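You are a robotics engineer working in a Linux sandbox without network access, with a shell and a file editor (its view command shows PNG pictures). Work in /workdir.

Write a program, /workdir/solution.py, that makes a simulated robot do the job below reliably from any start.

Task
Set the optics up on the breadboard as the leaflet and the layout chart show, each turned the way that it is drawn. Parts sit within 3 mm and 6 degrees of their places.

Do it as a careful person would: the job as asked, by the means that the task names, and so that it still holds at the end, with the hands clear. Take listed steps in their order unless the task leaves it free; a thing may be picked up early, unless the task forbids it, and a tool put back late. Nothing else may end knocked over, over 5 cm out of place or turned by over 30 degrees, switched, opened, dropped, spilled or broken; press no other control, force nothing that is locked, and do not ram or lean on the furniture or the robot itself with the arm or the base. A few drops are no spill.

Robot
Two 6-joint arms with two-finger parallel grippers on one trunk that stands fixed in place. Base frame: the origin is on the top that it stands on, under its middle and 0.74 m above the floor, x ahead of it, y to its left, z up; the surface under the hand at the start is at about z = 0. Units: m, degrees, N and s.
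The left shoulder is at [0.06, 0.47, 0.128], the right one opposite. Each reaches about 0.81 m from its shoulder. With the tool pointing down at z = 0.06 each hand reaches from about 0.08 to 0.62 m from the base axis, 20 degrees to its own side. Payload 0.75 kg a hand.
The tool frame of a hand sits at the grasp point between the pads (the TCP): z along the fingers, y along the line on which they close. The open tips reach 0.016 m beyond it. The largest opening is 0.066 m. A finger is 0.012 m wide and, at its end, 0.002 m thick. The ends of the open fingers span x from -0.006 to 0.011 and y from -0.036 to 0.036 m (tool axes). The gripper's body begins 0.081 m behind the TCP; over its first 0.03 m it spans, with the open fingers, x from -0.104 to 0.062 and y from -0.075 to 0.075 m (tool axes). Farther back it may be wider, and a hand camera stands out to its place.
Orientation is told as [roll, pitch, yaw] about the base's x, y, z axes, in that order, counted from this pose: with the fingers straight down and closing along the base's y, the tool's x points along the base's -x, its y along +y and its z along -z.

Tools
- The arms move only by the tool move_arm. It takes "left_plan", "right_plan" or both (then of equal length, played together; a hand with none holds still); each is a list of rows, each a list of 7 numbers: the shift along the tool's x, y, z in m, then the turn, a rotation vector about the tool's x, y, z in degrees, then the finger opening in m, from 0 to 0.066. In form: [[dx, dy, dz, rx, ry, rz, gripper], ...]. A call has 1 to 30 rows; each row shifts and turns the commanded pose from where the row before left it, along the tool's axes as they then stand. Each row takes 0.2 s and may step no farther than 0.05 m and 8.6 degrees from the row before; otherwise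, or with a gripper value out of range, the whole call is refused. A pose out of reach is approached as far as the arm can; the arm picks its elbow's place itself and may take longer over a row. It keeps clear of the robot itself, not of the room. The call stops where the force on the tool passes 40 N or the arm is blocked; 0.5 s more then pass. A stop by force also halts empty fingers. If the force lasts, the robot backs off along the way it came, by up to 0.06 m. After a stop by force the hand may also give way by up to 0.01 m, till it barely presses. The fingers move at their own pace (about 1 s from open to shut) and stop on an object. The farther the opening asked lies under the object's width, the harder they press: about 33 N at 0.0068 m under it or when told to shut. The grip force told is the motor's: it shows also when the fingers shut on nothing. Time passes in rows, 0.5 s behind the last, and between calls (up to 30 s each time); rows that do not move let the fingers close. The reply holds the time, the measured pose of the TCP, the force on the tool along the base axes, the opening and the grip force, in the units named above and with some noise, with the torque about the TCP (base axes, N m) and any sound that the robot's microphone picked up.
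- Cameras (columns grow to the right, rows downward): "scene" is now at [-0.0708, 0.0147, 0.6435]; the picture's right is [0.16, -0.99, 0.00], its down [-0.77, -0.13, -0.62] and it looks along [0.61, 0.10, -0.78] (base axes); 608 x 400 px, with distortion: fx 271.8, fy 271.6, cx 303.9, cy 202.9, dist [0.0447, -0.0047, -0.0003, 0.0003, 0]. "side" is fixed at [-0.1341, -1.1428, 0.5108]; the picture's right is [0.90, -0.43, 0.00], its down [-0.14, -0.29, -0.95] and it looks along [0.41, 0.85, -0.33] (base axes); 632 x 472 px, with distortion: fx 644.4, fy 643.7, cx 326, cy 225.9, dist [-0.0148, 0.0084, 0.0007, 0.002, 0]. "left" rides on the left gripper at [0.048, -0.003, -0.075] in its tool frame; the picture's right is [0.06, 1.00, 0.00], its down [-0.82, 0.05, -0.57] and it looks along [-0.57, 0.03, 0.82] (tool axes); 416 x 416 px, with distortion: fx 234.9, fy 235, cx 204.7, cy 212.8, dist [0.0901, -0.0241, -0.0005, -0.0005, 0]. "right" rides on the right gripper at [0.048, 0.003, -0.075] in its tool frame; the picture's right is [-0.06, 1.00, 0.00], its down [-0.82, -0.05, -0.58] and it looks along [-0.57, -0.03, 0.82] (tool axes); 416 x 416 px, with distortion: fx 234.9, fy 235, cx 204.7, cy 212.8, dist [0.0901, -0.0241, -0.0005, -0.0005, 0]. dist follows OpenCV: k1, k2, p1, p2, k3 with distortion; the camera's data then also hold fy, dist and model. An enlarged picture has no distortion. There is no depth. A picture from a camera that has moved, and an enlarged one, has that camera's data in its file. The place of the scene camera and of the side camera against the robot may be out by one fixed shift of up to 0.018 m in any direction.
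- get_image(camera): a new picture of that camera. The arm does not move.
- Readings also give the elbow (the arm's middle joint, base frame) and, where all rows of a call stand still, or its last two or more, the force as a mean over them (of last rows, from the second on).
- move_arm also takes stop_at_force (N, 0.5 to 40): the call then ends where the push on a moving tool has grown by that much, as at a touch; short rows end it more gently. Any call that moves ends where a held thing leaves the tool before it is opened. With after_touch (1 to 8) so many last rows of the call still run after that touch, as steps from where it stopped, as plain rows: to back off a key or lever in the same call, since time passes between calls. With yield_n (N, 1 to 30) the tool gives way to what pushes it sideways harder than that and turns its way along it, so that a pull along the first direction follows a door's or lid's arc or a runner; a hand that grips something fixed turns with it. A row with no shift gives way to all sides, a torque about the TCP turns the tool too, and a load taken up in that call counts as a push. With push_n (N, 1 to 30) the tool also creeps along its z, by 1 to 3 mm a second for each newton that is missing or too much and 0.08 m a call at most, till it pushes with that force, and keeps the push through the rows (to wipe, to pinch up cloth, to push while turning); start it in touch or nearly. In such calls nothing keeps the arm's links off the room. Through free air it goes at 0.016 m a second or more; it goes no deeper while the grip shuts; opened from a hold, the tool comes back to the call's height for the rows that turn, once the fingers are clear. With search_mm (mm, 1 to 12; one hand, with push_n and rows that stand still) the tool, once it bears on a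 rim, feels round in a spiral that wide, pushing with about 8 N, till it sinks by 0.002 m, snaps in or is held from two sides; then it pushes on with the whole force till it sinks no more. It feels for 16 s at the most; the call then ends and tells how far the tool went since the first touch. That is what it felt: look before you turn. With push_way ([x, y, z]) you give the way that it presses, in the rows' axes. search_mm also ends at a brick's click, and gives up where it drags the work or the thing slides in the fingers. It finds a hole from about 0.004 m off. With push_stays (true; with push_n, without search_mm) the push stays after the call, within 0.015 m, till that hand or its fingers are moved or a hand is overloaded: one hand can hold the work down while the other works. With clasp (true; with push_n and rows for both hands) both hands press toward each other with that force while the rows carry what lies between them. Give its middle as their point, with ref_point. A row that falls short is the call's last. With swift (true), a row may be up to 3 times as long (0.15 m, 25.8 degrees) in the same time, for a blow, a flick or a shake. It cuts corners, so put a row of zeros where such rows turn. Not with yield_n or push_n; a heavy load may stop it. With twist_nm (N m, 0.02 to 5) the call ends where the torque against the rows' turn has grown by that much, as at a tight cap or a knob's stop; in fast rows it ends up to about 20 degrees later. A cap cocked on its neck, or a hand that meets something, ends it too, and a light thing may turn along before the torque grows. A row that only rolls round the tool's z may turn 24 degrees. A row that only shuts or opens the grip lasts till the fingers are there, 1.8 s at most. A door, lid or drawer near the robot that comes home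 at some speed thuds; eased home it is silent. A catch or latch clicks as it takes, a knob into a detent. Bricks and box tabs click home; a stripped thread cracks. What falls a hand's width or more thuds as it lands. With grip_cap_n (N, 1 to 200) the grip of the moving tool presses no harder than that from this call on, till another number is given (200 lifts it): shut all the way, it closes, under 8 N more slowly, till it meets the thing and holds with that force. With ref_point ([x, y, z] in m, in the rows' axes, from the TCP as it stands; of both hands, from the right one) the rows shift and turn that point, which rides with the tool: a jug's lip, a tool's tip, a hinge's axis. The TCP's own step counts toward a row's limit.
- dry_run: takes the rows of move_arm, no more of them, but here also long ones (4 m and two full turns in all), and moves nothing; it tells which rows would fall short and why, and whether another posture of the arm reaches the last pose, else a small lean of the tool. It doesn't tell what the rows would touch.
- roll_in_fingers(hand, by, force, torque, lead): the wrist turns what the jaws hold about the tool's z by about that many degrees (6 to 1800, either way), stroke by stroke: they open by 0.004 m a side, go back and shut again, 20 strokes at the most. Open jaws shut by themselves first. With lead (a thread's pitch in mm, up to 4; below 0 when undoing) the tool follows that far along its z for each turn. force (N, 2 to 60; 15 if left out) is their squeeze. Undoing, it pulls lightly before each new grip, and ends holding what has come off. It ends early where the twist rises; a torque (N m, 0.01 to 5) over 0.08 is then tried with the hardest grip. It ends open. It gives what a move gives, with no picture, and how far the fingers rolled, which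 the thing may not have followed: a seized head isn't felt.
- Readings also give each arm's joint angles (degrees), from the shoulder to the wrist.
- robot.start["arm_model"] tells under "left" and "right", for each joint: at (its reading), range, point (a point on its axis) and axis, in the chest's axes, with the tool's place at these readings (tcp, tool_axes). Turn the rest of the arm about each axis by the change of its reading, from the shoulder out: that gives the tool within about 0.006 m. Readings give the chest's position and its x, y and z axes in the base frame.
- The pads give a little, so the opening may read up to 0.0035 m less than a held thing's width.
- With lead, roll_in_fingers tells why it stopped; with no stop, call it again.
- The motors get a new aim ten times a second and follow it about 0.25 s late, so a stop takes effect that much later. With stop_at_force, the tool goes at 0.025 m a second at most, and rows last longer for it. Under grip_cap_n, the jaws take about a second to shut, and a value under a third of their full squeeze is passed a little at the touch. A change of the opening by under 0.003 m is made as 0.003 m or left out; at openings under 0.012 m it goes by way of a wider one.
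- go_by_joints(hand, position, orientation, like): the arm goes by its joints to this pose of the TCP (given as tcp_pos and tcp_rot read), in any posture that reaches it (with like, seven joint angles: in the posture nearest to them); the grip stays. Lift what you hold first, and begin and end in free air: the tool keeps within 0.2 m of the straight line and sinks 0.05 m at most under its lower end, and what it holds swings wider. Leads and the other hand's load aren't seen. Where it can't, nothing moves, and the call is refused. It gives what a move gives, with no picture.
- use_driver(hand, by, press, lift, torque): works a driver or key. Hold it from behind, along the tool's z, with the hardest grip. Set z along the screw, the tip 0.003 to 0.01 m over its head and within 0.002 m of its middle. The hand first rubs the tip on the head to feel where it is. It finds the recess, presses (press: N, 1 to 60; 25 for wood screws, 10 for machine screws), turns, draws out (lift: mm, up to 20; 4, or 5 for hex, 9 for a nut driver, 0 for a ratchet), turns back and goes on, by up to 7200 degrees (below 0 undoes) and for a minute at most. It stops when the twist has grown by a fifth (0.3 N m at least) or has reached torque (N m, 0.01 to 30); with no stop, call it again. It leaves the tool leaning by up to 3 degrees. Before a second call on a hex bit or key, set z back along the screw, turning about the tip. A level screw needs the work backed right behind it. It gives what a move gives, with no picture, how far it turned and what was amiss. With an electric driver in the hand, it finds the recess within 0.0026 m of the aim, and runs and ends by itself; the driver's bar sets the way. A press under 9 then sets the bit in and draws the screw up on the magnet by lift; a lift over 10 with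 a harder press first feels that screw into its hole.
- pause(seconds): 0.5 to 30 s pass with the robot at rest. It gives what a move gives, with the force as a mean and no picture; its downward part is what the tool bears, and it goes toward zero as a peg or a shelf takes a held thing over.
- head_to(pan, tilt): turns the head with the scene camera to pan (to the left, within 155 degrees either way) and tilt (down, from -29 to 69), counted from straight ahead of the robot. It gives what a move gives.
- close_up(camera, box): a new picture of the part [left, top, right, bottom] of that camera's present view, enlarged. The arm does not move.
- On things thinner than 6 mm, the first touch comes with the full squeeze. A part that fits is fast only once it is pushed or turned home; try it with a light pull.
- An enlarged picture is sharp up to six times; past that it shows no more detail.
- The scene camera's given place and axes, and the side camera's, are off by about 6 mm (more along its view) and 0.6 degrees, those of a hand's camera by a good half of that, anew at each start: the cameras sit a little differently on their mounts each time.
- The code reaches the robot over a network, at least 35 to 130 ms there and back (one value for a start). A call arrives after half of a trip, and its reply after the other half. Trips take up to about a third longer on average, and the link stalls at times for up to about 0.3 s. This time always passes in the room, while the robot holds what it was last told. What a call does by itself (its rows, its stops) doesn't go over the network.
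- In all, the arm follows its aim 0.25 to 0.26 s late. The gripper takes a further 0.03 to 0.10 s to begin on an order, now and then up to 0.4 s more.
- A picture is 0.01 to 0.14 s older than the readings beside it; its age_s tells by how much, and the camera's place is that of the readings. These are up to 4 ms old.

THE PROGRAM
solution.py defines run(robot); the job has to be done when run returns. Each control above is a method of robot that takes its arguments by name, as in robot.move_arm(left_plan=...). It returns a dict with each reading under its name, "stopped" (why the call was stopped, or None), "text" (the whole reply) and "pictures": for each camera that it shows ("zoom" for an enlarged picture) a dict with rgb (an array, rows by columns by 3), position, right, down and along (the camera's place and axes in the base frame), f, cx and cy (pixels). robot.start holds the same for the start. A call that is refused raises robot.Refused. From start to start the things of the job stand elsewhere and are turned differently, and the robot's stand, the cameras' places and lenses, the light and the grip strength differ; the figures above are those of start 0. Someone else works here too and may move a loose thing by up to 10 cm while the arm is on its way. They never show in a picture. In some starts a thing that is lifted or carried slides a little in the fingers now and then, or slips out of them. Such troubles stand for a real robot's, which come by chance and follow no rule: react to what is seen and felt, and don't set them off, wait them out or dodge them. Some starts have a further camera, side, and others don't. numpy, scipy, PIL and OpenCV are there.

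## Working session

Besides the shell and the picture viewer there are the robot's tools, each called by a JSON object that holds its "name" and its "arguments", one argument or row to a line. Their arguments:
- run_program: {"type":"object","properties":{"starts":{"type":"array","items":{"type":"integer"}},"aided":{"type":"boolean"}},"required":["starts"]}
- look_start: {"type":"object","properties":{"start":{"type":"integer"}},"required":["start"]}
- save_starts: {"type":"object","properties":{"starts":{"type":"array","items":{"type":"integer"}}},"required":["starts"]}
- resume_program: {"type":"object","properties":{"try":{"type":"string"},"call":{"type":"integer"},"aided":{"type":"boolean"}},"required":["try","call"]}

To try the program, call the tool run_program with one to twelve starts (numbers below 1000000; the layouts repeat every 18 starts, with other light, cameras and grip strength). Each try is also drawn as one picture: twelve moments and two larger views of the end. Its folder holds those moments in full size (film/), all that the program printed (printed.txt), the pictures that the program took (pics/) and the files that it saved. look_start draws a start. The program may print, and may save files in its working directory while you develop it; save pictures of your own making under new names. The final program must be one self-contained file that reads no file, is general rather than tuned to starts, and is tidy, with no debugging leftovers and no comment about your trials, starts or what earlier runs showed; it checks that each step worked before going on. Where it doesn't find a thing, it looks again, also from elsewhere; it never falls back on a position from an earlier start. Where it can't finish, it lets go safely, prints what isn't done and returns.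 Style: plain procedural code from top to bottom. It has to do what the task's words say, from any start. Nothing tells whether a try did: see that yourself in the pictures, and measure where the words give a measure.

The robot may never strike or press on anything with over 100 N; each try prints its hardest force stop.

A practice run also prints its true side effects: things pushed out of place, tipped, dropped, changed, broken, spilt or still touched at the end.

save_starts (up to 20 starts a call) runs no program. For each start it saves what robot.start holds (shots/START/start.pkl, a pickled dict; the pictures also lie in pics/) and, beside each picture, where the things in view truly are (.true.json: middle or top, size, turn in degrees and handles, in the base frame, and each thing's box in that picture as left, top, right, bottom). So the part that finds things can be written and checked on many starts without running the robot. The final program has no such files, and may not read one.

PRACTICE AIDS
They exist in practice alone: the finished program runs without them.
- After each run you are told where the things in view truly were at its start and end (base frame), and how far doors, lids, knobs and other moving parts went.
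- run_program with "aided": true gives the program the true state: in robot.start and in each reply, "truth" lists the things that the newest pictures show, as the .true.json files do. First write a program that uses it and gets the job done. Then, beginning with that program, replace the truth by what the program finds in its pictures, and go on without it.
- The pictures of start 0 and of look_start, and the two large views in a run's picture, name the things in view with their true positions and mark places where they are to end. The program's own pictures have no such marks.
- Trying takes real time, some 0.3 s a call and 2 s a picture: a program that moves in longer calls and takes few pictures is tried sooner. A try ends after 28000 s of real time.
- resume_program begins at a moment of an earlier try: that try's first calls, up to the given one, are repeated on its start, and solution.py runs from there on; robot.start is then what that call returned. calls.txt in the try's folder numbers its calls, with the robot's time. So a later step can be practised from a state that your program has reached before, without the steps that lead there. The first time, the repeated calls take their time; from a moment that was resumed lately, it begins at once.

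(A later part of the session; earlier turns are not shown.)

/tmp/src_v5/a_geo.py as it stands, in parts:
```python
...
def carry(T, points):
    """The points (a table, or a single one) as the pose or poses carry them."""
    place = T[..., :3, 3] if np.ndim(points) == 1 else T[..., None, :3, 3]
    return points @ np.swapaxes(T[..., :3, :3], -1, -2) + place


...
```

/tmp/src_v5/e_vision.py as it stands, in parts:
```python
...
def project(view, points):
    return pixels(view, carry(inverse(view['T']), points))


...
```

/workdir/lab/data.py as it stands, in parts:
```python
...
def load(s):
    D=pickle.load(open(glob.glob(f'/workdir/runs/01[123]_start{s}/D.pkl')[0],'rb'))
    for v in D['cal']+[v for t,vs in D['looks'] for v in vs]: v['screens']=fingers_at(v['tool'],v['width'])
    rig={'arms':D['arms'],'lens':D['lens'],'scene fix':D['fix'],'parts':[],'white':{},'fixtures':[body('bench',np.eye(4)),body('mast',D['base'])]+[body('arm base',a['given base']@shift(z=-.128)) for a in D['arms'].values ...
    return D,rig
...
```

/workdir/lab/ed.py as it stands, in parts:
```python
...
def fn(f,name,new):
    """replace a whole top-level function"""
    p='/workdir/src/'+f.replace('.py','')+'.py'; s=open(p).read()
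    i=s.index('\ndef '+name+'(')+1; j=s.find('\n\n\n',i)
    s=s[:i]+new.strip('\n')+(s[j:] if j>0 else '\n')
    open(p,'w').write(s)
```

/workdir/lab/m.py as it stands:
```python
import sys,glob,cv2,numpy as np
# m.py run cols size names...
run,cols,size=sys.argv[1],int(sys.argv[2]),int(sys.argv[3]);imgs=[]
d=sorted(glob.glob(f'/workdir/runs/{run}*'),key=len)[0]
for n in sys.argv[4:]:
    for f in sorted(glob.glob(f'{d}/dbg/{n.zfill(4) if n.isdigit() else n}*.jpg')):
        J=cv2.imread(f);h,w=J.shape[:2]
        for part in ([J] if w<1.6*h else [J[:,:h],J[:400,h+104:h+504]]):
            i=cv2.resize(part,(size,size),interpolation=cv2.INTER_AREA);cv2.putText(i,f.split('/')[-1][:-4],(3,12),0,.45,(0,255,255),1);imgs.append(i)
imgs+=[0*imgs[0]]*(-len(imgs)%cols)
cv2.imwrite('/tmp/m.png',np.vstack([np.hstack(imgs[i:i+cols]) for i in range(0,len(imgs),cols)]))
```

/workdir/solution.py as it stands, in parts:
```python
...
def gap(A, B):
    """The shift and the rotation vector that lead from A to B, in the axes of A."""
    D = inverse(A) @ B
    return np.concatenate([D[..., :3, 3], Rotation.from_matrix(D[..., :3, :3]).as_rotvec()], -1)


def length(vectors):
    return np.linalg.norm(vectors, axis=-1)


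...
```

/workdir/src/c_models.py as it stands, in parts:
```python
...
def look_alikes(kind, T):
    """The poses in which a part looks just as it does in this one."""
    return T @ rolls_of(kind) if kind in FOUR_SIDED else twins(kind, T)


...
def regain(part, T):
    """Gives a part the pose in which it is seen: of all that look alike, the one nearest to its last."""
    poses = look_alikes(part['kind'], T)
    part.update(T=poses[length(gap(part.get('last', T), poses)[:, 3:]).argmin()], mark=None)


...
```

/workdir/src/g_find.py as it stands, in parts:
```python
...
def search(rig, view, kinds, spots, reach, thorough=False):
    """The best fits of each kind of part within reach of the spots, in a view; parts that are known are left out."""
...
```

View /tmp/m.png

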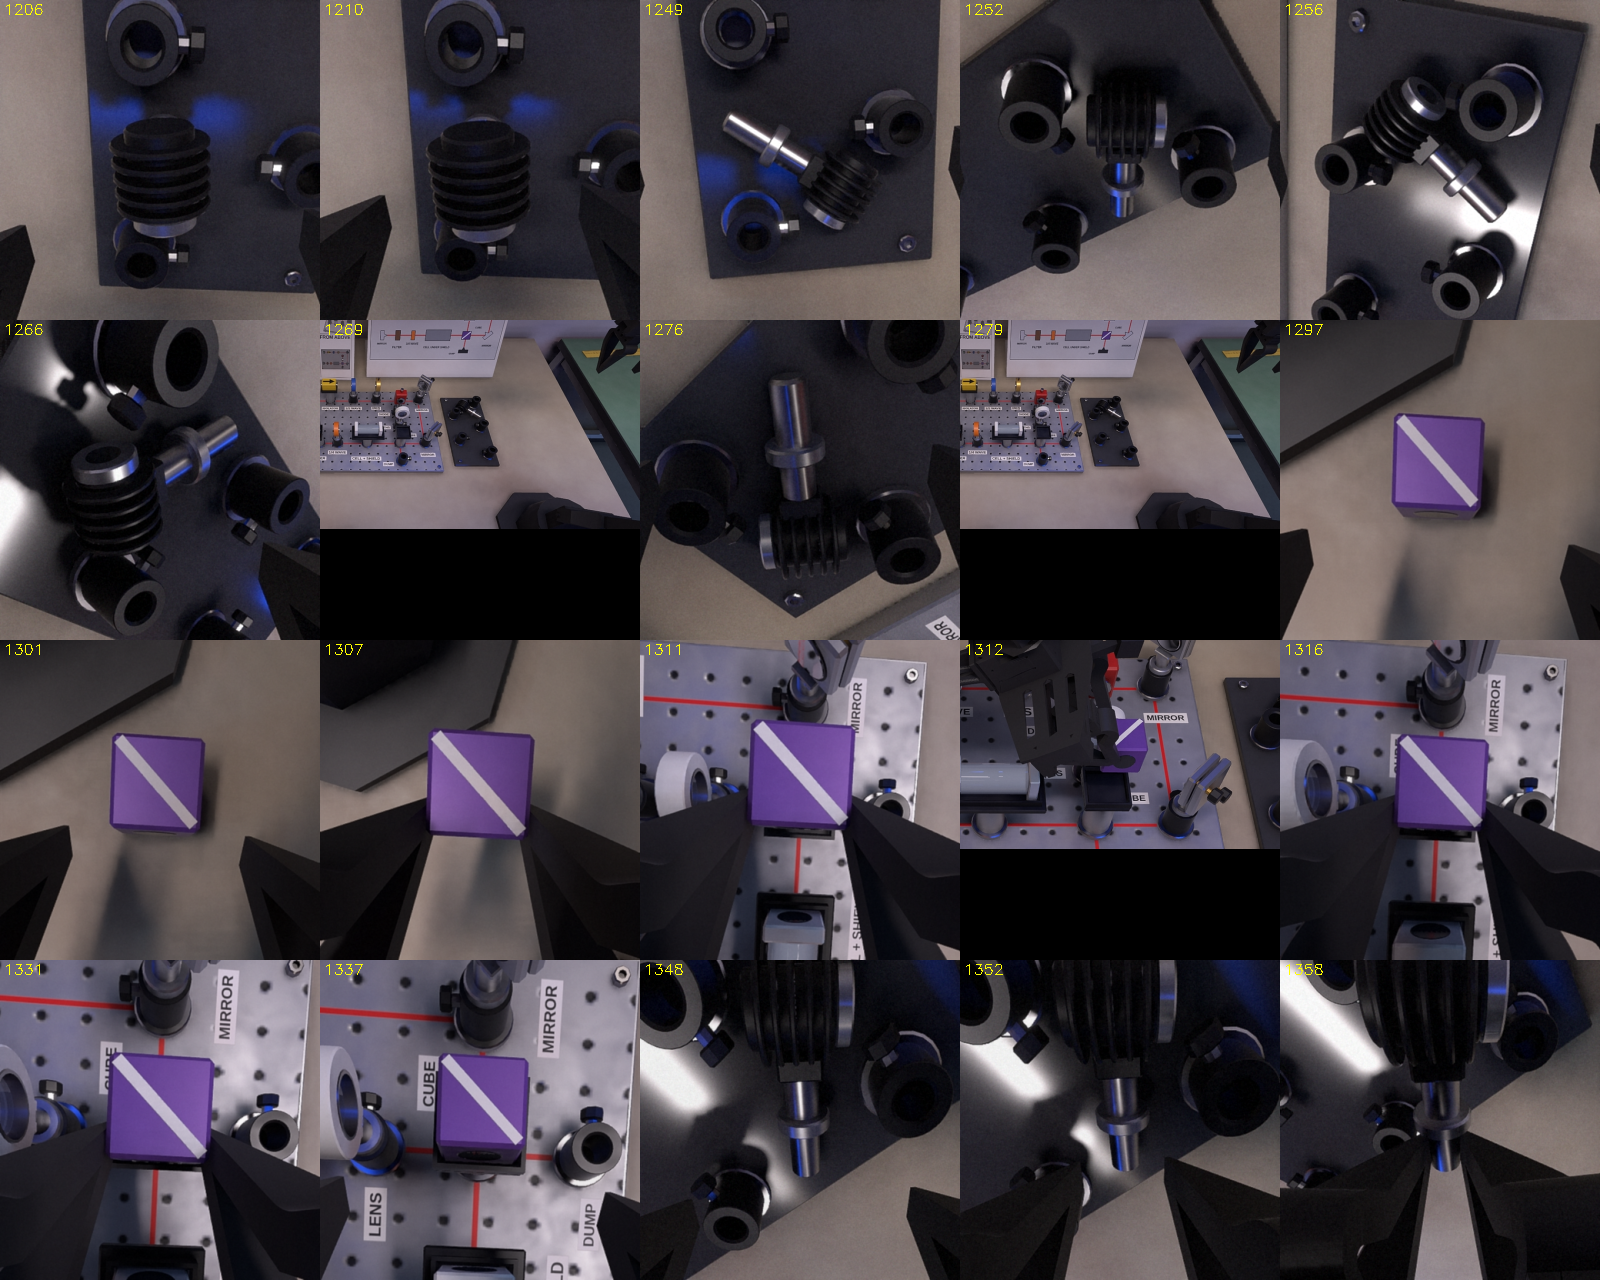

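```bash
cd /workdir; ls runs/038_start306/dbg | head -3; grep -n "filter" runs/038_start30[6-9]/log.txt | grep -E "look|grip" | head -24 | cut -c1-110
```

```text
0085_exam.jpg
0085_exam.pkl
0090_exam.jpg
runs/038_start306/log.txt:497:[823 955s] look filter share 0.63 score 136
runs/038_start306/log.txt:499:[827 957s] look filter share 0.64 score 142
runs/038_start306/log.txt:503:[835 961s] grip filter share 0.70 score 156 [-0.5 -0.   0.2  0.1  0.1  0.1] [-0.
runs/038_start306/log.txt:520:[881 994s] look filter share 0.66 score 140
runs/038_start306/log.txt:522:[885 995s] look filter share 0.59 score 116
runs/038_start306/log.txt:526:[891 998s] grip filter share 0.72 score 150 [-0.1 -0.3 -0.1 -0.1  0.  -0. ] [-0.
runs/038_start306/log.txt:530:[895 1001s] grip filter share 0.67 score 146 [-0.1 -0.  -0.3 -0.   0.   0. ] [-0
runs/038_start306/log.txt:534:[899 1003s] grip filter share 0.64 score 139 [ 0.1 -0.  -0.1 -0.  -0.1  0. ] [ 0
runs/038_start306/log.txt:539:[904 1005s] grip filter share 0.63 score 68 [ 0.1 -0.   0.1 -0.  -0.1  0. ] [ 1.
runs/038_start306/log.txt:541:[910 1007s] look filter share 0.70 score 139
runs/038_start307/log.txt:642:[971 1024s] look filter share 0.85 score 149
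runs/038_start307/log.txt:644:[975 1026s] look filter share 0.83 score 142
runs/038_start307/log.txt:648:[984 1029s] grip filter share 0.74 score 72 [ 0.7  0.2 -0.1 -0.1  0.3 -0.1] [-0.
runs/038_start307/log.txt:651:[988 1035s] grip filter share 0.73 score 174 [-0.1 -0.1 -0.2 -0.1  0.1 -0. ] [-0
runs/038_start307/log.txt:656:[997 1040s] look filter share 0.86 score 164
runs/038_start307/log.txt:670:[1007 1047s] look filter share 0.68 score 172
runs/038_start307/log.txt:672:[1011 1049s] look filter share 0.59 score 147
runs/038_start307/log.txt:676:[1023 1053s] grip filter share 0.69 score 181 [ 0.1  0.4 -0.  -0.  -0.  -0. ] [ 
runs/038_start307/log.txt:680:[1027 1057s] grip filter share 0.68 score 148 [ 0.1  0.  -0.2  0.  -0.   0.1] [ 
runs/038_start307/log.txt:684:[1031 1059s] grip filter share 0.66 score 135 [-0.1 -0.  -0.  -0.   0.1 -0. ] [-
runs/038_start307/log.txt:689:[1036 1062s] grip filter share 0.65 score 87 [-0.   0.1  0.   0.   0.1  0. ] [-1
runs/038_start307/log.txt:691:[1042 1064s] look filter share 0.73 score 139
runs/038_start308/log.txt:525:[831 1000s] look filter share 0.66 score 154
runs/038_start308/log.txt:527:[835 1002s] look filter share 0.70 score 158
```

```bash
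cd /workdir; cat > /tmp/f.py <<'E'
import sys,glob,pickle,cv2,numpy as np
sys.path.insert(0,'/workdir/lab'); sys.path.insert(0,'/workdir/src')
from harness import *
import e_vision as V
out=[]
for f in ['306/dbg/0827_look','306/dbg/0885_look','307/dbg/0975_look','307/dbg/1011_look','308/dbg/0835_look','306/dbg/0910_look']:
    d=pickle.load(open(f'/workdir/runs/038_start{f}.pkl','rb'));v=d['views'][0];v['rgb']=cv2.imdecode(v['png'],1)
    c=V.project(v,V.carry(d['thing']['T'],np.array([0,0,.018]))).astype(int)
    im=cv2.getRectSubPix(v['rgb'],(220,220),(float(c[0]),float(c[1])))
    im=cv2.resize(im,None,fx=2.4,fy=2.4,interpolation=cv2.INTER_CUBIC)
    out.append(np.clip(im*1.6,0,255).astype('u1')[...,::-1])
cv2.imwrite('/tmp/m.png',np.vstack([np.hstack(out[:3]),np.hstack(out[3:])]))
E
python /tmp/f.py
```

```text
(no output)
```

View /tmp/m.png

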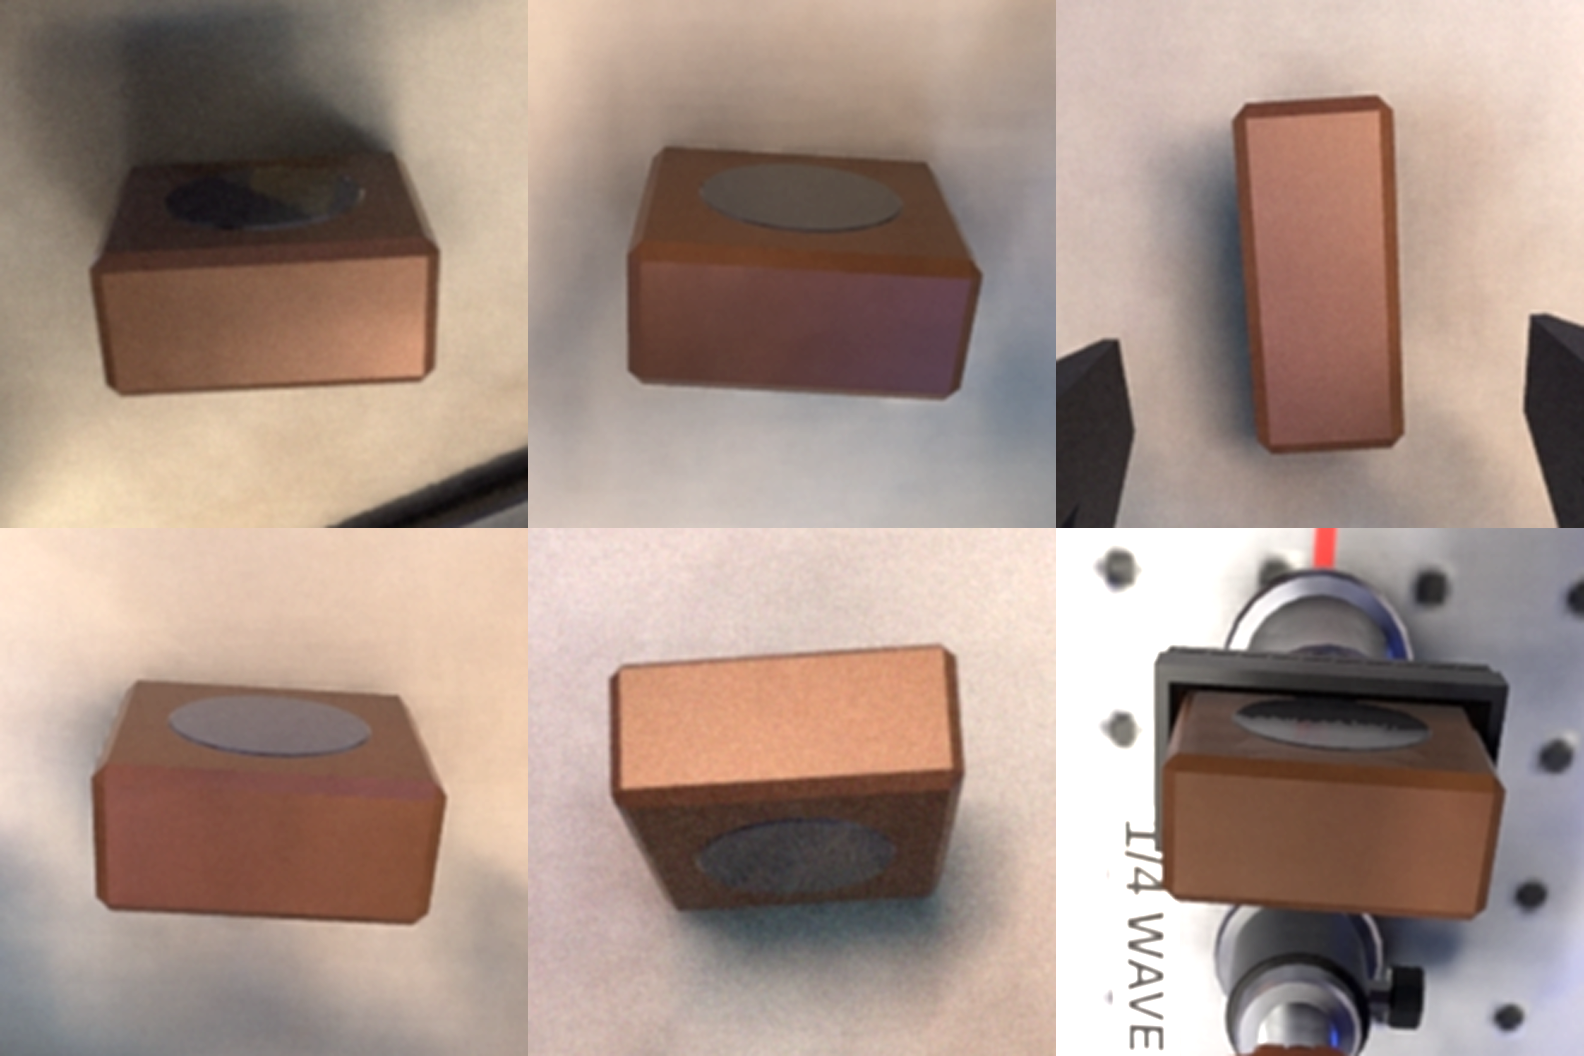

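```bash
cd /workdir/lab; cat ed.py; cp -r ../src /tmp/src_v6; cat > /tmp/e.py <<'E'
from ed import *
fn('c_models','regain','''def regain(part, T):
    """Gives a part the pose in which it is seen: of all that look alike, the one with least turn and slide of foot."""
    poses = look_alikes(part['kind'], T)
    change = gap(part.get('last', T), poses)
    part.update(T=poses[(length(change[:, 3:]) + length(change[:, :3]) / 0.05).argmin()], mark=None)
''')
E
PYTHONPATH=. python /tmp/e.py; grep -n -A5 "^def regain" ../src/c_models.py; cp wrapper.py ../solution.py; df -h /workdir | tail -1
```

```text
import sys
def sub(f,a,b,n=1):
    p='/workdir/src/'+f.replace('.py','')+'.py'; s=open(p).read()
    assert s.count(a)>=1,(f,a)
    assert n==0 or s.count(a)==n,(f,a,s.count(a))
    open(p,'w').write(s.replace(a,b))
def fn(f,name,new):
    """replace a whole top-level function"""
    p='/workdir/src/'+f.replace('.py','')+'.py'; s=open(p).read()
    i=s.index('\ndef '+name+'(')+1; j=s.find('\n\n\n',i)
    s=s[:i]+new.strip('\n')+(s[j:] if j>0 else '\n')
    open(p,'w').write(s)
198:def regain(part, T):
199-    """Gives a part the pose in which it is seen: of all that look alike, the one with least turn and slide of foot."""
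200-    poses = look_alikes(part['kind'], T)
201-    change = gap(part.get('last', T), poses)
202-    part.update(T=poses[(length(change[:, 3:]) + length(change[:, :3]) / 0.05).argmin()], mark=None)
203-
/dev/vda        252G   19G   63G  24% /
```

{"name": "run_program", "arguments": {
  "starts": [405,404,312,313,314,315]
}}

```text
start 405: the program ran to its end; ended at 1409 s after 1248 calls; force stops 0; side effects: none; picture: runs/040_start405/film.png
truly, at the start (base frame, m): fibre collimator middle [0.232, -0.017, 0.052], turned 53.0 degrees; half-wave plate middle [0.231, 0.24, 0.041], turned -95.0 degrees; brass iris middle [0.451, -0.285, 0.045], turned 42.0 degrees; silver mirror middle [0.357, 0.156, 0.026], turned -177.0 degrees; silver mirror middle [0.272, -0.279, 0.019], turned 86.0 degrees; silver mirror middle [0.233, 0.404, 0.019], turned -94.0 degrees; quarter-wave plate middle [0.191, -0.458, 0.041], turned -57.0 degrees; focusing lens middle [0.411, 0.436, 0.041], turned 131.0 degrees; red photodiode middle [0.52, 0.126, 0.047], turned -21.0 degrees; beam dump middle [0.395, -0.382, 0.047], turned 96.0 degrees; optical isolator middle [0.157, -0.287, 0.013], turned 42.0 degrees; splitter cube middle [0.169, 0.384, 0.015], turned 104.0 degrees; vapour cell middle [0.308, -0.521, 0.014], turned 85.0 degrees; magnetic shield middle [0.481, 0.36, 0.017], turned 7.0 degrees; filter block middle [0.524, -0.335, 0.018], turned -167.0 degrees; layout chart middle [0.669, -0.275, 0.133], turned -90.0 degrees
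truly, at the end (base frame, m): fibre collimator middle [0.46, 0.119, 0.06], turned 0.0 degrees; half-wave plate middle [0.46, -0.02, 0.061], turned 0.0 degrees; brass iris middle [0.46, -0.09, 0.065], turned -3.0 degrees; silver mirror middle [0.305, 0.132, 0.062], turned 0.0 degrees; silver mirror middle [0.465, -0.226, 0.062], turned -135.0 degrees; silver mirror middle [0.299, -0.226, 0.062], turned 135.0 degrees; quarter-wave plate middle [0.305, 0.024, 0.061], turned -180.0 degrees; focusing lens middle [0.36, -0.15, 0.061], turned 90.0 degrees; red photodiode middle [0.412, -0.15, 0.067], turned -90.0 degrees; beam dump middle [0.25, -0.15, 0.06], turned 90.0 degrees; optical isolator middle [0.46, 0.05, 0.083], turned -90.0 degrees; splitter cube middle [0.305, -0.15, 0.083], turned -90.0 degrees; vapour cell middle [0.305, -0.058, 0.083], turned 90.0 degrees; magnetic shield middle [0.305, -0.057, 0.085], turned -90.0 degrees; filter block middle [0.305, 0.074, 0.083], turned -180.0 degrees
Setback: the left arm stopped in row 5 (left hand): the held thing left the tool; the commanded pose is now the measured one.
Setback: the half-wave plate has slipped out of the fingers.
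Setback: the left arm stopped in row 6 (left hand): the held thing left the tool; the commanded pose is now the measured one.
Setback: the isolator has slipped out of the fingers.
Setback: the shield does not go in.
All parts are set up as the chart shows.

start 404: the program ran to its end; ended at 1996 s after 1597 calls; force stops 0; side effects: none; picture: runs/040_start404/film.png
truly, at the start (base frame, m): fibre collimator middle [0.5, -0.483, 0.039], turned 111.0 degrees; half-wave plate middle [0.521, 0.152, 0.041], turned -36.0 degrees; brass iris middle [0.23, -0.15, 0.057], turned -47.0 degrees; silver mirror middle [0.498, 0.283, 0.016], turned 173.0 degrees; silver mirror middle [0.531, -0.137, 0.017], turned -162.0 degrees; silver mirror middle [0.368, 0.028, 0.029], turned -135.0 degrees; quarter-wave plate middle [0.197, -0.435, 0.041], turned -29.0 degrees; focusing lens middle [0.319, 0.197, 0.053], turned 14.0 degrees; red photodiode middle [0.408, 0.406, 0.047], turned 68.0 degrees; beam dump middle [0.457, -0.121, 0.052], turned -163.0 degrees; optical isolator middle [0.358, -0.448, 0.013], turned 139.0 degrees; splitter cube middle [0.464, 0.474, 0.015], turned -117.0 degrees; vapour cell middle [0.523, -0.379, 0.014], turned 65.0 degrees; magnetic shield middle [0.325, 0.468, 0.017], turned -48.0 degrees; filter block middle [0.264, -0.418, 0.018], turned -97.0 degrees; leaflet middle [0.67, 0.225, 0.133], turned -90.0 degrees
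truly, at the end (base frame, m): fibre collimator middle [0.46, 0.169, 0.06], turned 0.0 degrees; half-wave plate middle [0.46, 0.03, 0.061], turned -1.0 degrees; brass iris middle [0.46, -0.04, 0.065], turned 0.0 degrees; silver mirror middle [0.466, -0.175, 0.062], turned -135.0 degrees; silver mirror middle [0.305, 0.182, 0.062], turned 0.0 degrees; silver mirror middle [0.3, -0.175, 0.062], turned 135.0 degrees; quarter-wave plate middle [0.305, 0.074, 0.061], turned 178.0 degrees; focusing lens middle [0.36, -0.1, 0.061], turned -90.0 degrees; red photodiode middle [0.412, -0.1, 0.067], turned -91.0 degrees; beam dump middle [0.25, -0.1, 0.06], turned 91.0 degrees; optical isolator middle [0.46, 0.1, 0.083], turned -90.0 degrees; splitter cube middle [0.305, -0.1, 0.083], turned -90.0 degrees; vapour cell middle [0.305, -0.008, 0.083], turned -90.0 degrees; magnetic shield middle [0.304, -0.007, 0.085], turned -90.0 degrees; filter block middle [0.305, 0.124, 0.083], turned 180.0 degrees
Setback: the left arm stopped in row 2 (left hand): the held thing left the tool; the commanded pose is now the measured one.
Setback: the lens has slipped out of the fingers.
Setback: the right arm stopped in row 7 (right hand): the held thing left the tool; the commanded pose is now the measured one.
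Setback: the lens has slipped out of the fingers.
Setback: the photodiode does not go in.
Setback: the mirror has slipped out of the fingers.
Setback: the splitter cube does not go in.
All parts are set up as the chart shows.

start 312: the program ran to its end; ended at 1619 s after 1265 calls; force stops 0; side effects: none; picture: runs/040_start312/film.png
truly, at the start (base frame, m): fibre collimator middle [0.531, -0.142, 0.039], turned -80.0 degrees; half-wave plate middle [0.234, 0.243, 0.053], turned 145.0 degrees; brass iris middle [0.53, -0.06, 0.045], turned 15.0 degrees; silver mirror middle [0.224, 0.4, 0.019], turned -7.0 degrees; silver mirror middle [0.204, -0.136, 0.019], turned -179.0 degrees; silver mirror middle [0.523, 0.218, 0.012], turned -154.0 degrees; quarter-wave plate middle [0.418, -0.058, 0.053], turned 173.0 degrees; focusing lens middle [0.421, 0.401, 0.049], turned -85.0 degrees; red photodiode middle [0.2, 0.35, 0.047], turned 135.0 degrees; beam dump middle [0.381, -0.334, 0.039], turned -145.0 degrees; optical isolator middle [0.457, -0.335, 0.013], turned 33.0 degrees; splitter cube middle [0.4, 0.622, 0.015], turned -9.0 degrees; vapour cell middle [0.121, -0.226, 0.014], turned -63.0 degrees; magnetic shield middle [0.401, 0.545, 0.017], turned -4.0 degrees; filter block middle [0.341, -0.393, 0.018], turned -79.0 degrees; layout chart middle [0.669, -0.125, 0.133], turned -90.0 degrees
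truly, at the end (base frame, m): fibre collimator middle [0.46, 0.269, 0.06], turned 0.0 degrees; half-wave plate middle [0.46, 0.13, 0.061], turned -1.0 degrees; brass iris middle [0.46, 0.06, 0.065], turned 0.0 degrees; silver mirror middle [0.466, -0.075, 0.062], turned -135.0 degrees; silver mirror middle [0.3, -0.075, 0.062], turned 137.0 degrees; silver mirror middle [0.305, 0.283, 0.062], turned 0.0 degrees; quarter-wave plate middle [0.305, 0.174, 0.061], turned 179.0 degrees; focusing lens middle [0.36, 0.0, 0.061], turned 90.0 degrees; red photodiode middle [0.411, 0.0, 0.067], turned -90.0 degrees; beam dump middle [0.25, 0.0, 0.06], turned 90.0 degrees; optical isolator middle [0.46, 0.2, 0.083], turned -90.0 degrees; splitter cube middle [0.305, 0.0, 0.083], turned -90.0 degrees; vapour cell middle [0.305, 0.092, 0.083], turned 90.0 degrees; magnetic shield middle [0.305, 0.092, 0.085], turned -90.0 degrees; filter block middle [0.305, 0.224, 0.083], turned 0.0 degrees; leaflet middle [0.649, 0.333, 0.133], turned -87.0 degrees
Setback: the left arm stopped in row 1 (left hand): the held thing left the tool; the commanded pose is now the measured one.
Setback: the half-wave plate has slipped out of the fingers.
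Setback: the left arm stopped in row 5 (left hand): the held thing left the tool; the commanded pose is now the measured one.
Setback: the mirror has slipped out of the fingers.
Setback: the left arm stopped in row 20 (left hand): the held thing left the tool; the commanded pose is now the measured one.
Setback: the mirror has slipped out of the fingers.
All parts are set up as the chart shows.

start 313: the program ran to its end; ended at 1650 s after 1379 calls; force stops 0; side effects: none; picture: runs/040_start313/film.png
truly, at the start (base frame, m): fibre collimator middle [0.185, -0.417, 0.039], turned -104.0 degrees; half-wave plate middle [0.207, 0.295, 0.041], turned 30.0 degrees; brass iris middle [0.538, -0.037, 0.045], turned 43.0 degrees; silver mirror middle [0.204, 0.437, 0.012], turned 7.0 degrees; silver mirror middle [0.247, -0.499, 0.019], turned -16.0 degrees; silver mirror middle [0.348, 0.062, 0.029], turned -15.0 degrees; quarter-wave plate middle [0.202, -0.142, 0.041], turned 119.0 degrees; focusing lens middle [0.383, 0.151, 0.053], turned -52.0 degrees; red photodiode middle [0.511, 0.08, 0.047], turned 86.0 degrees; beam dump middle [0.289, -0.381, 0.039], turned -97.0 degrees; optical isolator middle [0.102, -0.178, 0.013], turned 128.0 degrees; splitter cube middle [0.259, 0.534, 0.015], turned 38.0 degrees; vapour cell middle [0.128, -0.278, 0.014], turned -31.0 degrees; magnetic shield middle [0.484, 0.484, 0.017], turned 43.0 degrees; filter block middle [0.42, -0.37, 0.018], turned -41.0 degrees; leaflet middle [0.659, 0.283, 0.133], turned -90.0 degrees
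truly, at the end (base frame, m): fibre collimator middle [0.46, 0.219, 0.06], turned 0.0 degrees; half-wave plate middle [0.46, 0.08, 0.061], turned 179.0 degrees; brass iris middle [0.46, 0.01, 0.065], turned 0.0 degrees; silver mirror middle [0.3, -0.126, 0.062], turned 135.0 degrees; silver mirror middle [0.465, -0.126, 0.062], turned -135.0 degrees; silver mirror middle [0.305, 0.233, 0.062], turned 0.0 degrees; quarter-wave plate middle [0.305, 0.124, 0.061], turned -180.0 degrees; focusing lens middle [0.36, -0.05, 0.061], turned -89.0 degrees; red photodiode middle [0.411, -0.05, 0.067], turned -90.0 degrees; beam dump middle [0.25, -0.05, 0.06], turned 90.0 degrees; optical isolator middle [0.46, 0.15, 0.083], turned -90.0 degrees; splitter cube middle [0.305, -0.05, 0.083], turned 90.0 degrees; vapour cell middle [0.305, 0.042, 0.083], turned 90.0 degrees; magnetic shield middle [0.306, 0.042, 0.085], turned 90.0 degrees; filter block middle [0.305, 0.174, 0.083], turned 180.0 degrees
Setback: the iris has slipped out of the fingers.
Setback: the mirror is not where it was.
Setback: the left arm stopped in row 5 (left hand): the held thing left the tool; the commanded pose is now the measured one.
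Setback: the mirror has slipped out of the fingers.
All parts are set up as the chart shows.

start 314: the program ran to its end; ended at 1503 s after 1156 calls; force stops 0; side effects: none; picture: runs/040_start314/film.png
truly, at the start (base frame, m): fibre collimator middle [0.5, -0.483, 0.039], turned 111.0 degrees; half-wave plate middle [0.521, 0.152, 0.041], turned -36.0 degrees; brass iris middle [0.23, -0.15, 0.057], turned -47.0 degrees; silver mirror middle [0.498, 0.283, 0.016], turned 173.0 degrees; silver mirror middle [0.531, -0.137, 0.017], turned -162.0 degrees; silver mirror middle [0.368, 0.028, 0.029], turned -135.0 degrees; quarter-wave plate middle [0.197, -0.435, 0.041], turned -29.0 degrees; focusing lens middle [0.319, 0.197, 0.053], turned 14.0 degrees; red photodiode middle [0.408, 0.406, 0.047], turned 68.0 degrees; beam dump middle [0.457, -0.121, 0.052], turned -163.0 degrees; optical isolator middle [0.358, -0.448, 0.013], turned 139.0 degrees; splitter cube middle [0.464, 0.474, 0.015], turned -117.0 degrees; vapour cell middle [0.523, -0.379, 0.014], turned 65.0 degrees; magnetic shield middle [0.325, 0.468, 0.017], turned -48.0 degrees; filter block middle [0.264, -0.418, 0.018], turned -97.0 degrees; layout chart middle [0.669, -0.225, 0.133], turned -90.0 degrees
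truly, at the end (base frame, m): fibre collimator middle [0.46, 0.169, 0.06], turned 0.0 degrees; half-wave plate middle [0.46, 0.03, 0.061], turned 0.0 degrees; brass iris middle [0.46, -0.04, 0.065], turned 1.0 degrees; silver mirror middle [0.465, -0.176, 0.062], turned -135.0 degrees; silver mirror middle [0.305, 0.183, 0.062], turned 0.0 degrees; silver mirror middle [0.3, -0.176, 0.062], turned 135.0 degrees; quarter-wave plate middle [0.305, 0.074, 0.061], turned -180.0 degrees; focusing lens middle [0.36, -0.1, 0.061], turned 91.0 degrees; red photodiode middle [0.411, -0.1, 0.067], turned -90.0 degrees; beam dump middle [0.25, -0.1, 0.06], turned 90.0 degrees; optical isolator middle [0.46, 0.101, 0.083], turned -90.0 degrees; splitter cube middle [0.305, -0.1, 0.083], turned 90.0 degrees; vapour cell middle [0.305, -0.008, 0.083], turned -90.0 degrees; magnetic shield middle [0.305, -0.008, 0.085], turned -90.0 degrees; filter block middle [0.305, 0.124, 0.083], turned -180.0 degrees
Setback: the beam dump has moved.
Setback: the beam dump has moved.
Setback: the splitter cube is not where it was.
All parts are set up as the chart shows.

start 315: the program ran to its end; ended at 1254 s after 1056 calls; force stops 0; side effects: none; picture: runs/040_start315/film.png
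truly, at the start (base frame, m): fibre collimator middle [0.232, -0.017, 0.052], turned 53.0 degrees; half-wave plate middle [0.231, 0.24, 0.041], turned -95.0 degrees; brass iris middle [0.451, -0.285, 0.045], turned 42.0 degrees; silver mirror middle [0.357, 0.156, 0.026], turned -177.0 degrees; silver mirror middle [0.272, -0.279, 0.019], turned 86.0 degrees; silver mirror middle [0.233, 0.404, 0.019], turned -94.0 degrees; quarter-wave plate middle [0.191, -0.458, 0.041], turned -57.0 degrees; focusing lens middle [0.411, 0.436, 0.041], turned 131.0 degrees; red photodiode middle [0.52, 0.126, 0.047], turned -21.0 degrees; beam dump middle [0.395, -0.382, 0.047], turned 96.0 degrees; optical isolator middle [0.157, -0.287, 0.013], turned 42.0 degrees; splitter cube middle [0.169, 0.384, 0.015], turned 104.0 degrees; vapour cell middle [0.308, -0.521, 0.014], turned 85.0 degrees; magnetic shield middle [0.481, 0.36, 0.017], turned 7.0 degrees; filter block middle [0.524, -0.335, 0.018], turned -167.0 degrees; layout chart middle [0.669, -0.275, 0.133], turned -90.0 degrees
truly, at the end (base frame, m): fibre collimator middle [0.46, 0.119, 0.06], turned 0.0 degrees; half-wave plate middle [0.46, -0.02, 0.061], turned -179.0 degrees; brass iris middle [0.46, -0.09, 0.065], turned 1.0 degrees; silver mirror middle [0.305, 0.133, 0.062], turned 0.0 degrees; silver mirror middle [0.466, -0.226, 0.062], turned -135.0 degrees; silver mirror middle [0.3, -0.226, 0.062], turned 136.0 degrees; quarter-wave plate middle [0.305, 0.024, 0.061], turned 180.0 degrees; focusing lens middle [0.36, -0.15, 0.061], turned 92.0 degrees; red photodiode middle [0.411, -0.15, 0.067], turned -90.0 degrees; beam dump middle [0.249, -0.15, 0.06], turned 90.0 degrees; optical isolator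 middle [0.46, 0.05, 0.083], turned -89.0 degrees; splitter cube middle [0.305, -0.15, 0.083], turned -90.0 degrees; vapour cell middle [0.305, -0.058, 0.083], turned 90.0 degrees; magnetic shield middle [0.305, -0.059, 0.085], turned -90.0 degrees; filter block middle [0.305, 0.074, 0.083], turned -180.0 degrees
Setback: the right arm stopped in row 6 (right hand): the held thing left the tool; the commanded pose is now the measured one.
Setback: the filter has slipped out of the fingers.
All parts are set up as the chart shows.
```

```bash
cd /workdir; export OMP_NUM_THREADS=1 OPENBLAS_NUM_THREADS=1; cat lab/easel.py | head -30; python lab/easel.py 040_start312; python - <<'E'
import glob,re
calls=[l.split() for l in open('/workdir/runs/039_start405/calls.txt')]
pc=[int(c[0]) for c in calls if c[3] in('close_up','get_image')]
pics=sorted({int(re.search(r'/(\d+)_',f)[1]) for f in glob.glob('/workdir/runs/039_start405/pics/*.png')}-{0})
print(len(pc),len(pics))
m=dict(zip(pics,pc))
for p in (1206,1210,1222,1404,1410,1413,1456,1460,1468,1474,1477,1485,1489,1498): print(p,m.get(p))
a=m[1206]
print(' '.join(f"{c[0]}:{c[1]}:{c[3][:5]}" for c in calls[a-3:a+20]))
E
```

```text
import sys,glob,cv2,numpy as np
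# shift of the two easels between the first and the last whole scene picture / film frame
for d in sorted(sum([glob.glob(f'/workdir/runs/{r}*') for r in sys.argv[1:]],[])):
    fs=sorted(glob.glob(d+'/film/*.png'))
    if not fs: continue
    ims=[cv2.imread(f,0) for f in fs]; last=ims[-1]; h,w=last.shape
    out=[]
    for k in range(1,11):
        a=ims[k]
        p=cv2.goodFeaturesToTrack(last,400,0.02,4,mask=np.pad(np.ones((h//4,w),np.uint8),((0,h-h//4),(0,0))))
        q,st,err=cv2.calcOpticalFlowPyrLK(last,a,p,None,winSize=(15,15),maxLevel=2)
        ok=(st[:,0]>0)&(err[:,0]<10); m=(q-p)[:,0]; L=p[:,0,0]<w/2
        out.append(' '.join(f"{np.percentile(np.linalg.norm(m[ok&s],axis=1),60):.1f}" if (ok&s).sum()>8 else ' - ' for s in (L,~L)))
    print(d[-13:],' | '.join(out))
/040_start312 2.3 0.4 | 1.8 0.5 | 1.8 0.4 | 1.8 0.4 | 1.8 0.4 | 0.1 0.3 | 0.2 0.3 | 0.1 0.4 | 0.1 0.3 | 0.1 0.2
683 1
1206 None
1210 None
1222 None
1404 None
1410 None
1413 None
1456 None
1460 None
1468 None
1474 None
1477 None
1485 None
1489 None
1498 NoneTraceback (most recent call last):
  File "<stdin>", line 8, in <module>
KeyError: 1206
```

```bash
cd /workdir; ls runs/040_start312/film; python - <<'E'
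import glob,re,os
calls=[l.split() for l in open('/workdir/runs/039_start405/calls.txt')]
pc=[int(c[0]) for c in calls if c[3] in('close_up','get_image')]
pics=sorted({int(os.path.basename(f).split('_')[0]) for f in glob.glob('/workdir/runs/039_start405/pics/*.png')}-{0})
print(len(pc),len(pics))
m=dict(zip(pics,pc))
for p in (1206,1210,1222,1404,1410,1413,1456,1460,1468,1474,1477,1485,1489,1498): print(p,m.get(p),end='; ')
a=m[1206]
print(' '.join(f"{c[0]}:{c[1]}:{c[3][:5]}" for c in calls[a-3:a+20]))
E
grep -E "MOVE|CARRY|PRINT|push" runs/040_start312/log.txt | cut -c1-170 | head -50
```

```text
00_0s.png
01_34s.png
02_73s.png
03_166s.png
04_245s.png
05_339s.png
06_515s.png
07_723s.png
08_978s.png
09_1202s.png
10_1431s.png
11_1619s.png
683 683
1206 1150; 1210 1154; 1222 1166; 1404 1345; 1410 1351; 1413 1354; 1456 1396; 1460 1400; 1468 1408; 1474 1414; 1477 1417; 1485 1425; 1489 1429; 1498 1438; 1148:1362.2:move_ 1149:1363.3:pause 1150:1363.3:close 1151:1364.3:move_ 1152:1365.7:move_ 1153:1366.7:pause 1154:1366.8:close 1155:1368.2:move_ 1156:1369.3:move_ 1157:1370.5:move_ 1158:1371.1:move_ 1159:1372.7:pause 1160:1373.9:move_ 1161:1374.9:move_ 1162:1376.8:move_ 1163:1378.6:move_ 1164:1379.5:move_ 1165:1380.3:go_by 1166:1380.3:close 1167:1380.4:close 1168:1380.4:close 1169:1380.5:close 1170:1380.5:close
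[142 340s] MOVE iris right cost 3.2/1 w37 tilt 37>37 from [ 173.  -159.7    3. ] up1.00 to [100. -40.  20.] up1.00
[155 347s] CARRY iris right cost 2.6/1 w37 tilt 38>37 from [ 172.7 -160.3    3.3] up1.00 to [100. -40.  20.] up1.00
[188 367s] MOVE half-wave plate left cost 2.1/1 w37 tilt 15>15 from [-122.6  142.4   13.5] up1.00 to [100.  30.  20.] up1.00
[199 373s] PRINT Setback: the left arm stopped in row 1 (left hand): the held thing left the tool; the commanded pose is now the measured one.
[203 374s] PRINT Setback: the half-wave plate has slipped out of the fingers.
[244 469s] MOVE half-wave plate left cost 7.5/2 w37 tilt 24>11 from [-127.3  125.9   28.9] up-0.23 to [-260.2   -5.    12.8] up-0.09
[257 494s] CARRY half-wave plate left cost 6.7/2 w36 tilt 27>9 from [-127.9  125.4   29.9] up-0.25 to [-260.2   -5.    12.8] up-0.09
[277 509s] MOVE half-wave plate left cost 3.8/1 w37 tilt 50>45 from [-260.4   -2.9   12. ] up-0.09 to [100.  30.  20.] up1.00
[290 515s] CARRY half-wave plate left cost 2.4/1 w37 tilt 50>45 from [-261.    -2.9   12.7] up-0.09 to [100.  30.  20.] up1.00
[322 545s] MOVE mirror left cost 6.7/2 w40 tilt 20>20 from [146.9 156.5   6.3] up0.33 to [-198.7   32.6    5.3] up0.32
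[336 568s] CARRY mirror left cost 5.9/2 w39 tilt 20>20 from [147.2 156.5   5.9] up0.33 to [-198.7   32.6    5.3] up0.32
[337 571s] PRINT Setback: the left arm stopped in row 5 (left hand): the held thing left the tool; the commanded pose is now the measured one.
[338 571s] PRINT Setback: the mirror has slipped out of the fingers.
[379 646s] MOVE isolator right cost 4.0/2 w26 tilt 1>0 from [  99.9 -432.3    2.9] up1.00 to [-220.  -60.    0.] up1.00
[392 657s] CARRY isolator right cost 4.0/2 w25 tilt 1>0 from [  98.7 -433.9    2.2] up1.00 to [-220.  -60.    0.] up1.00
[411 676s] MOVE isolator left cost 2.0/1 w26 tilt 0>0 from [-221.7  -60.8   -1.1] up1.00 to [100.  100.   69.6] up1.00
[424 686s] CARRY isolator left cost 2.0/1 w25 tilt 0>0 from [-222.7  -59.1   -0.2] up1.00 to [100.  100.   69.6] up1.00
[453 709s] MOVE fibre collimator right cost 4.3/2 w34 tilt 15>15 from [ 172.5 -242.3   -0.3] up1.00 to [-112. -100.   20.] up1.00
[467 719s] CARRY fibre collimator right cost 4.1/2 w33 tilt 15>15 from [ 173.9 -241.7    2.3] up1.00 to [-112. -100.   20.] up1.00
[496 741s] MOVE fibre collimator left cost 2.1/1 w34 tilt 0>0 from [-112.  -100.1   20.8] up1.00 to [100. 170.  20.] up1.00
[509 750s] CARRY fibre collimator left cost 2.0/1 w33 tilt 1>0 from [-111.6  -99.9   20.9] up1.00 to [100. 170.  20.] up1.00
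[539 773s] MOVE lens left cost 2.5/1 w37 tilt 22>22 from [ 60.5 300.6   9.6] up1.00 to [   0. -100.   20.] up1.00
[552 781s] CARRY lens left cost 2.1/1 w36 tilt 22>22 from [ 61.  301.1   9.1] up1.00 to [   0. -100.   20.] up1.00
[582 810s] MOVE photodiode left cost 2.8/1 w30 tilt 30>30 from [-156.3  247.2   -1.9] up1.00 to [  52. -100.   20.] up1.00
[595 820s] CARRY photodiode left cost 2.5/1 w29 tilt 30>30 from [-160.7  249.1   -0.8] up1.00 to [  52. -100.   20.] up1.00
[628 886s] MOVE mirror left cost 7.1/2 w16 tilt 45>45 from [-123.4  340.3   18.1] up-0.00 to [ -44.  -270.    15.2] up1.00
[641 903s] CARRY mirror left cost 5.7/2 w16 tilt 46>45 from [-123.1  340.2   17.9] up-0.00 to [ -44.  -270.    15.2] up1.00
[718 981s] MOVE mirror right cost 3.1/1 w16 tilt 30>30 from [ -44.2 -270.2   15.8] up1.00 to [ 100. -170.   20.] up1.00
[731 994s] CARRY mirror right cost 2.2/1 w16 tilt 30>30 from [ -43.4 -271.1   15.6] up1.00 to [ 100. -170.   20.] up1.00
[780 1048s] MOVE mirror right cost 4.9/1 w16 tilt 31>60 from [-147.9 -276.4   18.3] up-0.00 to [ -55. -170.   20.] up1.00
[794 1060s] CARRY mirror right cost 3.9/1 w16 tilt 31>60 from [-147.1 -277.5   17.7] up-0.00 to [ -55. -170.   20.] up1.00
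[823 1089s] MOVE quarter-wave plate left cost 4.1/1 w37 tilt 26>26 from [  60.7 -157.8   12.9] up1.00 to [-55.  75.  20.] up1.00
[838 1098s] CARRY quarter-wave plate left cost 2.1/1 w36 tilt 24>24 from [  58.6 -158.    12.9] up1.00 to [-55.  75.  20.] up1.00
[868 1123s] MOVE filter right cost 4.2/2 w36 tilt 15>15 from [ -15.9 -490.8    1. ] up1.00 to [-220.  -40.    0.] up1.00
[881 1132s] CARRY filter right cost 4.0/2 w35 tilt 15>15 from [ -16.8 -493.2    0.6] up1.00 to [-220.  -40.    0.] up1.00
[901 1151s] MOVE filter left cost 2.0/1 w36 tilt 0>0 from [-222.3  -41.6   -1.5] up1.00 to [-55.  125.   64.8] up1.00
[914 1161s] CARRY filter left cost 2.0/1 w35 tilt 0>0 from [-223.6  -39.7   -0.3] up1.00 to [-55.  125.   64.8] up1.00
[985 1235s] MOVE mirror left cost 9.1/2 w40 tilt 29>9 from [201.5 -75.9  11.3] up-0.01 to [-261.1   -6.2   14.5] up-0.15
[999 1252s] CARRY mirror left cost 6.8/2 w39 tilt 29>8 from [201.7 -75.3  10.6] up0.00 to [-261.1   -6.2   14.5] up-0.15
[1000 1256s] PRINT Setback: the left arm stopped in row 20 (left hand): the held thing left the tool; the commanded pose is now the measured one.
[1001 1256s] PRINT Setback: the mirror has slipped out of the fingers.
[1042 1332s] MOVE mirror left cost 3.9/1 w38 tilt 54>45 from [-246.6   10.2   14.1] up-0.15 to [-55. 175.  20.] up1.00
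[1056 1341s] CARRY mirror left cost 2.4/1 w37 tilt 55>45 from [-247.     9.9   14.8] up-0.16 to [-55. 175.  20.] up1.00
[1093 1371s] MOVE vapour cell right cost 2.8/1 w25 tilt 30>30 from [-239.1 -325.9    0.3] up1.00 to [-55.   -8.   68.7] up1.00
[1109 1380s] CARRY vapour cell right cost 2.4/1 w24 tilt 30>30 from [-237.5 -328.3   -1.5] up1.00 to [-55.   -8.   68.7] up1.00
[1137 1405s] MOVE beam dump right cost 2.1/1 w31 tilt 1>0 from [  21.6 -436.    -0.7] up1.00 to [-112. -100.   20.] up1.00
[1150 1413s] CARRY beam dump right cost 2.0/1 w31 tilt 2>2 from [  23.6 -434.9    1. ] up1.00 to [-112. -100.   20.] up1.00
[1183 1442s] MOVE splitter cube left cost 2.1/1 w30 tilt 15>15 from [ 40.1 522.5   0.6] up1.00 to [ -55.  -100.    67.7] up1.00
[1197 1451s] CARRY splitter cube left cost 2.1/1 w29 tilt 15>15 from [ 40.1 522.7   0.2] up1.00 to [ -55.  -100.    67.7] up1.00
[1224 1475s] MOVE shield left cost 2.0/1 w41 tilt 1>0 from [ 42.1 446.   -1.2] up1.00 to [-55.   -8.   67.8] up1.00
```

```bash
cd /workdir; sed -n '142p;322p;336p;379p' runs/040_start312/calls.txt; awk '$2>510 && $2<520' runs/040_start312/calls.txt | head -2; awk -F'[][ ]' '$2>=318 && $2<=340' runs/040_start312/log.txt | cut -c1-200; python lab/m.py 040_start312 3 520 325 329 336; ls runs/040_start312/dbg | grep jpg | awk -F_ '$1>310 && $1<345'
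cat > solution.py <<'E'
import cv2
def run(robot):
    print(robot.start['text'])
    for c in ('right','scene'): robot.get_image(camera=c)
    robot.close_up(camera='scene',box=[400,130,520,210])
    print(robot.pause(seconds=1)['text'])
E
```

```text
142 245.8 s close_up
322 471.6 s close_up
336 499.9 s close_up
379 568.6 s close_up
337 510.3 s move_arm
338 511.9 s pause
[322 532s] askew iris [ 0.1  0.1 -0.  -0.   0.  -0.4] 0.58 5
[322 532s] askew half-wave plate [ 0.1 -0.2  0.1  0.  -0.   0.6] 0.63 4
[322 545s] MOVE mirror left cost 6.7/2 w40 tilt 20>20 from [146.9 156.5   6.3] up0.33 to [-198.7   32.6    5.3] up0.32
[325 549s] look mirror share 0.67 score 286
[327 550s] glide [-0.2 -1.  -1.  -0.1 -0.3  0. ]
[329 551s] look mirror share 0.71 score 302
[330 551s] glide [-2.6 -0.9 -2.9  0.4 -0.4 -0.1]
[331 551s] settled [-0.8 -0.7 -0.2  0.3 -0.1 -0.3]
[332 552s] shut -0.0007
[336 554s] grip mirror share 0.78 score 317 [-0.3  1.7  0.2  0.7 -0.2  0.7] [0. 0. 0. 0. 0. 0.] 13
[336 568s] CARRY mirror left cost 5.9/2 w39 tilt 20>20 from [147.2 156.5   5.9] up0.33 to [-198.7   32.6    5.3] up0.32
[337 571s] TEXT move_arm stopped in row 5 (left hand): the held thing left the tool; the commanded pose is now the measured one stopped in row 5 (left hand): the held thing left the tool; the commande
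[337 571s] PRINT Setback: the left arm stopped in row 5 (left hand): the held thing left the tool; the commanded pose is now the measured one.
[338 571s] PRINT Setback: the mirror has slipped out of the fingers.
[338 571s] SNAP
0314_bench.jpg
0314_look.jpg
0325_look.jpg
0329_look.jpg
0336_grip.jpg
```

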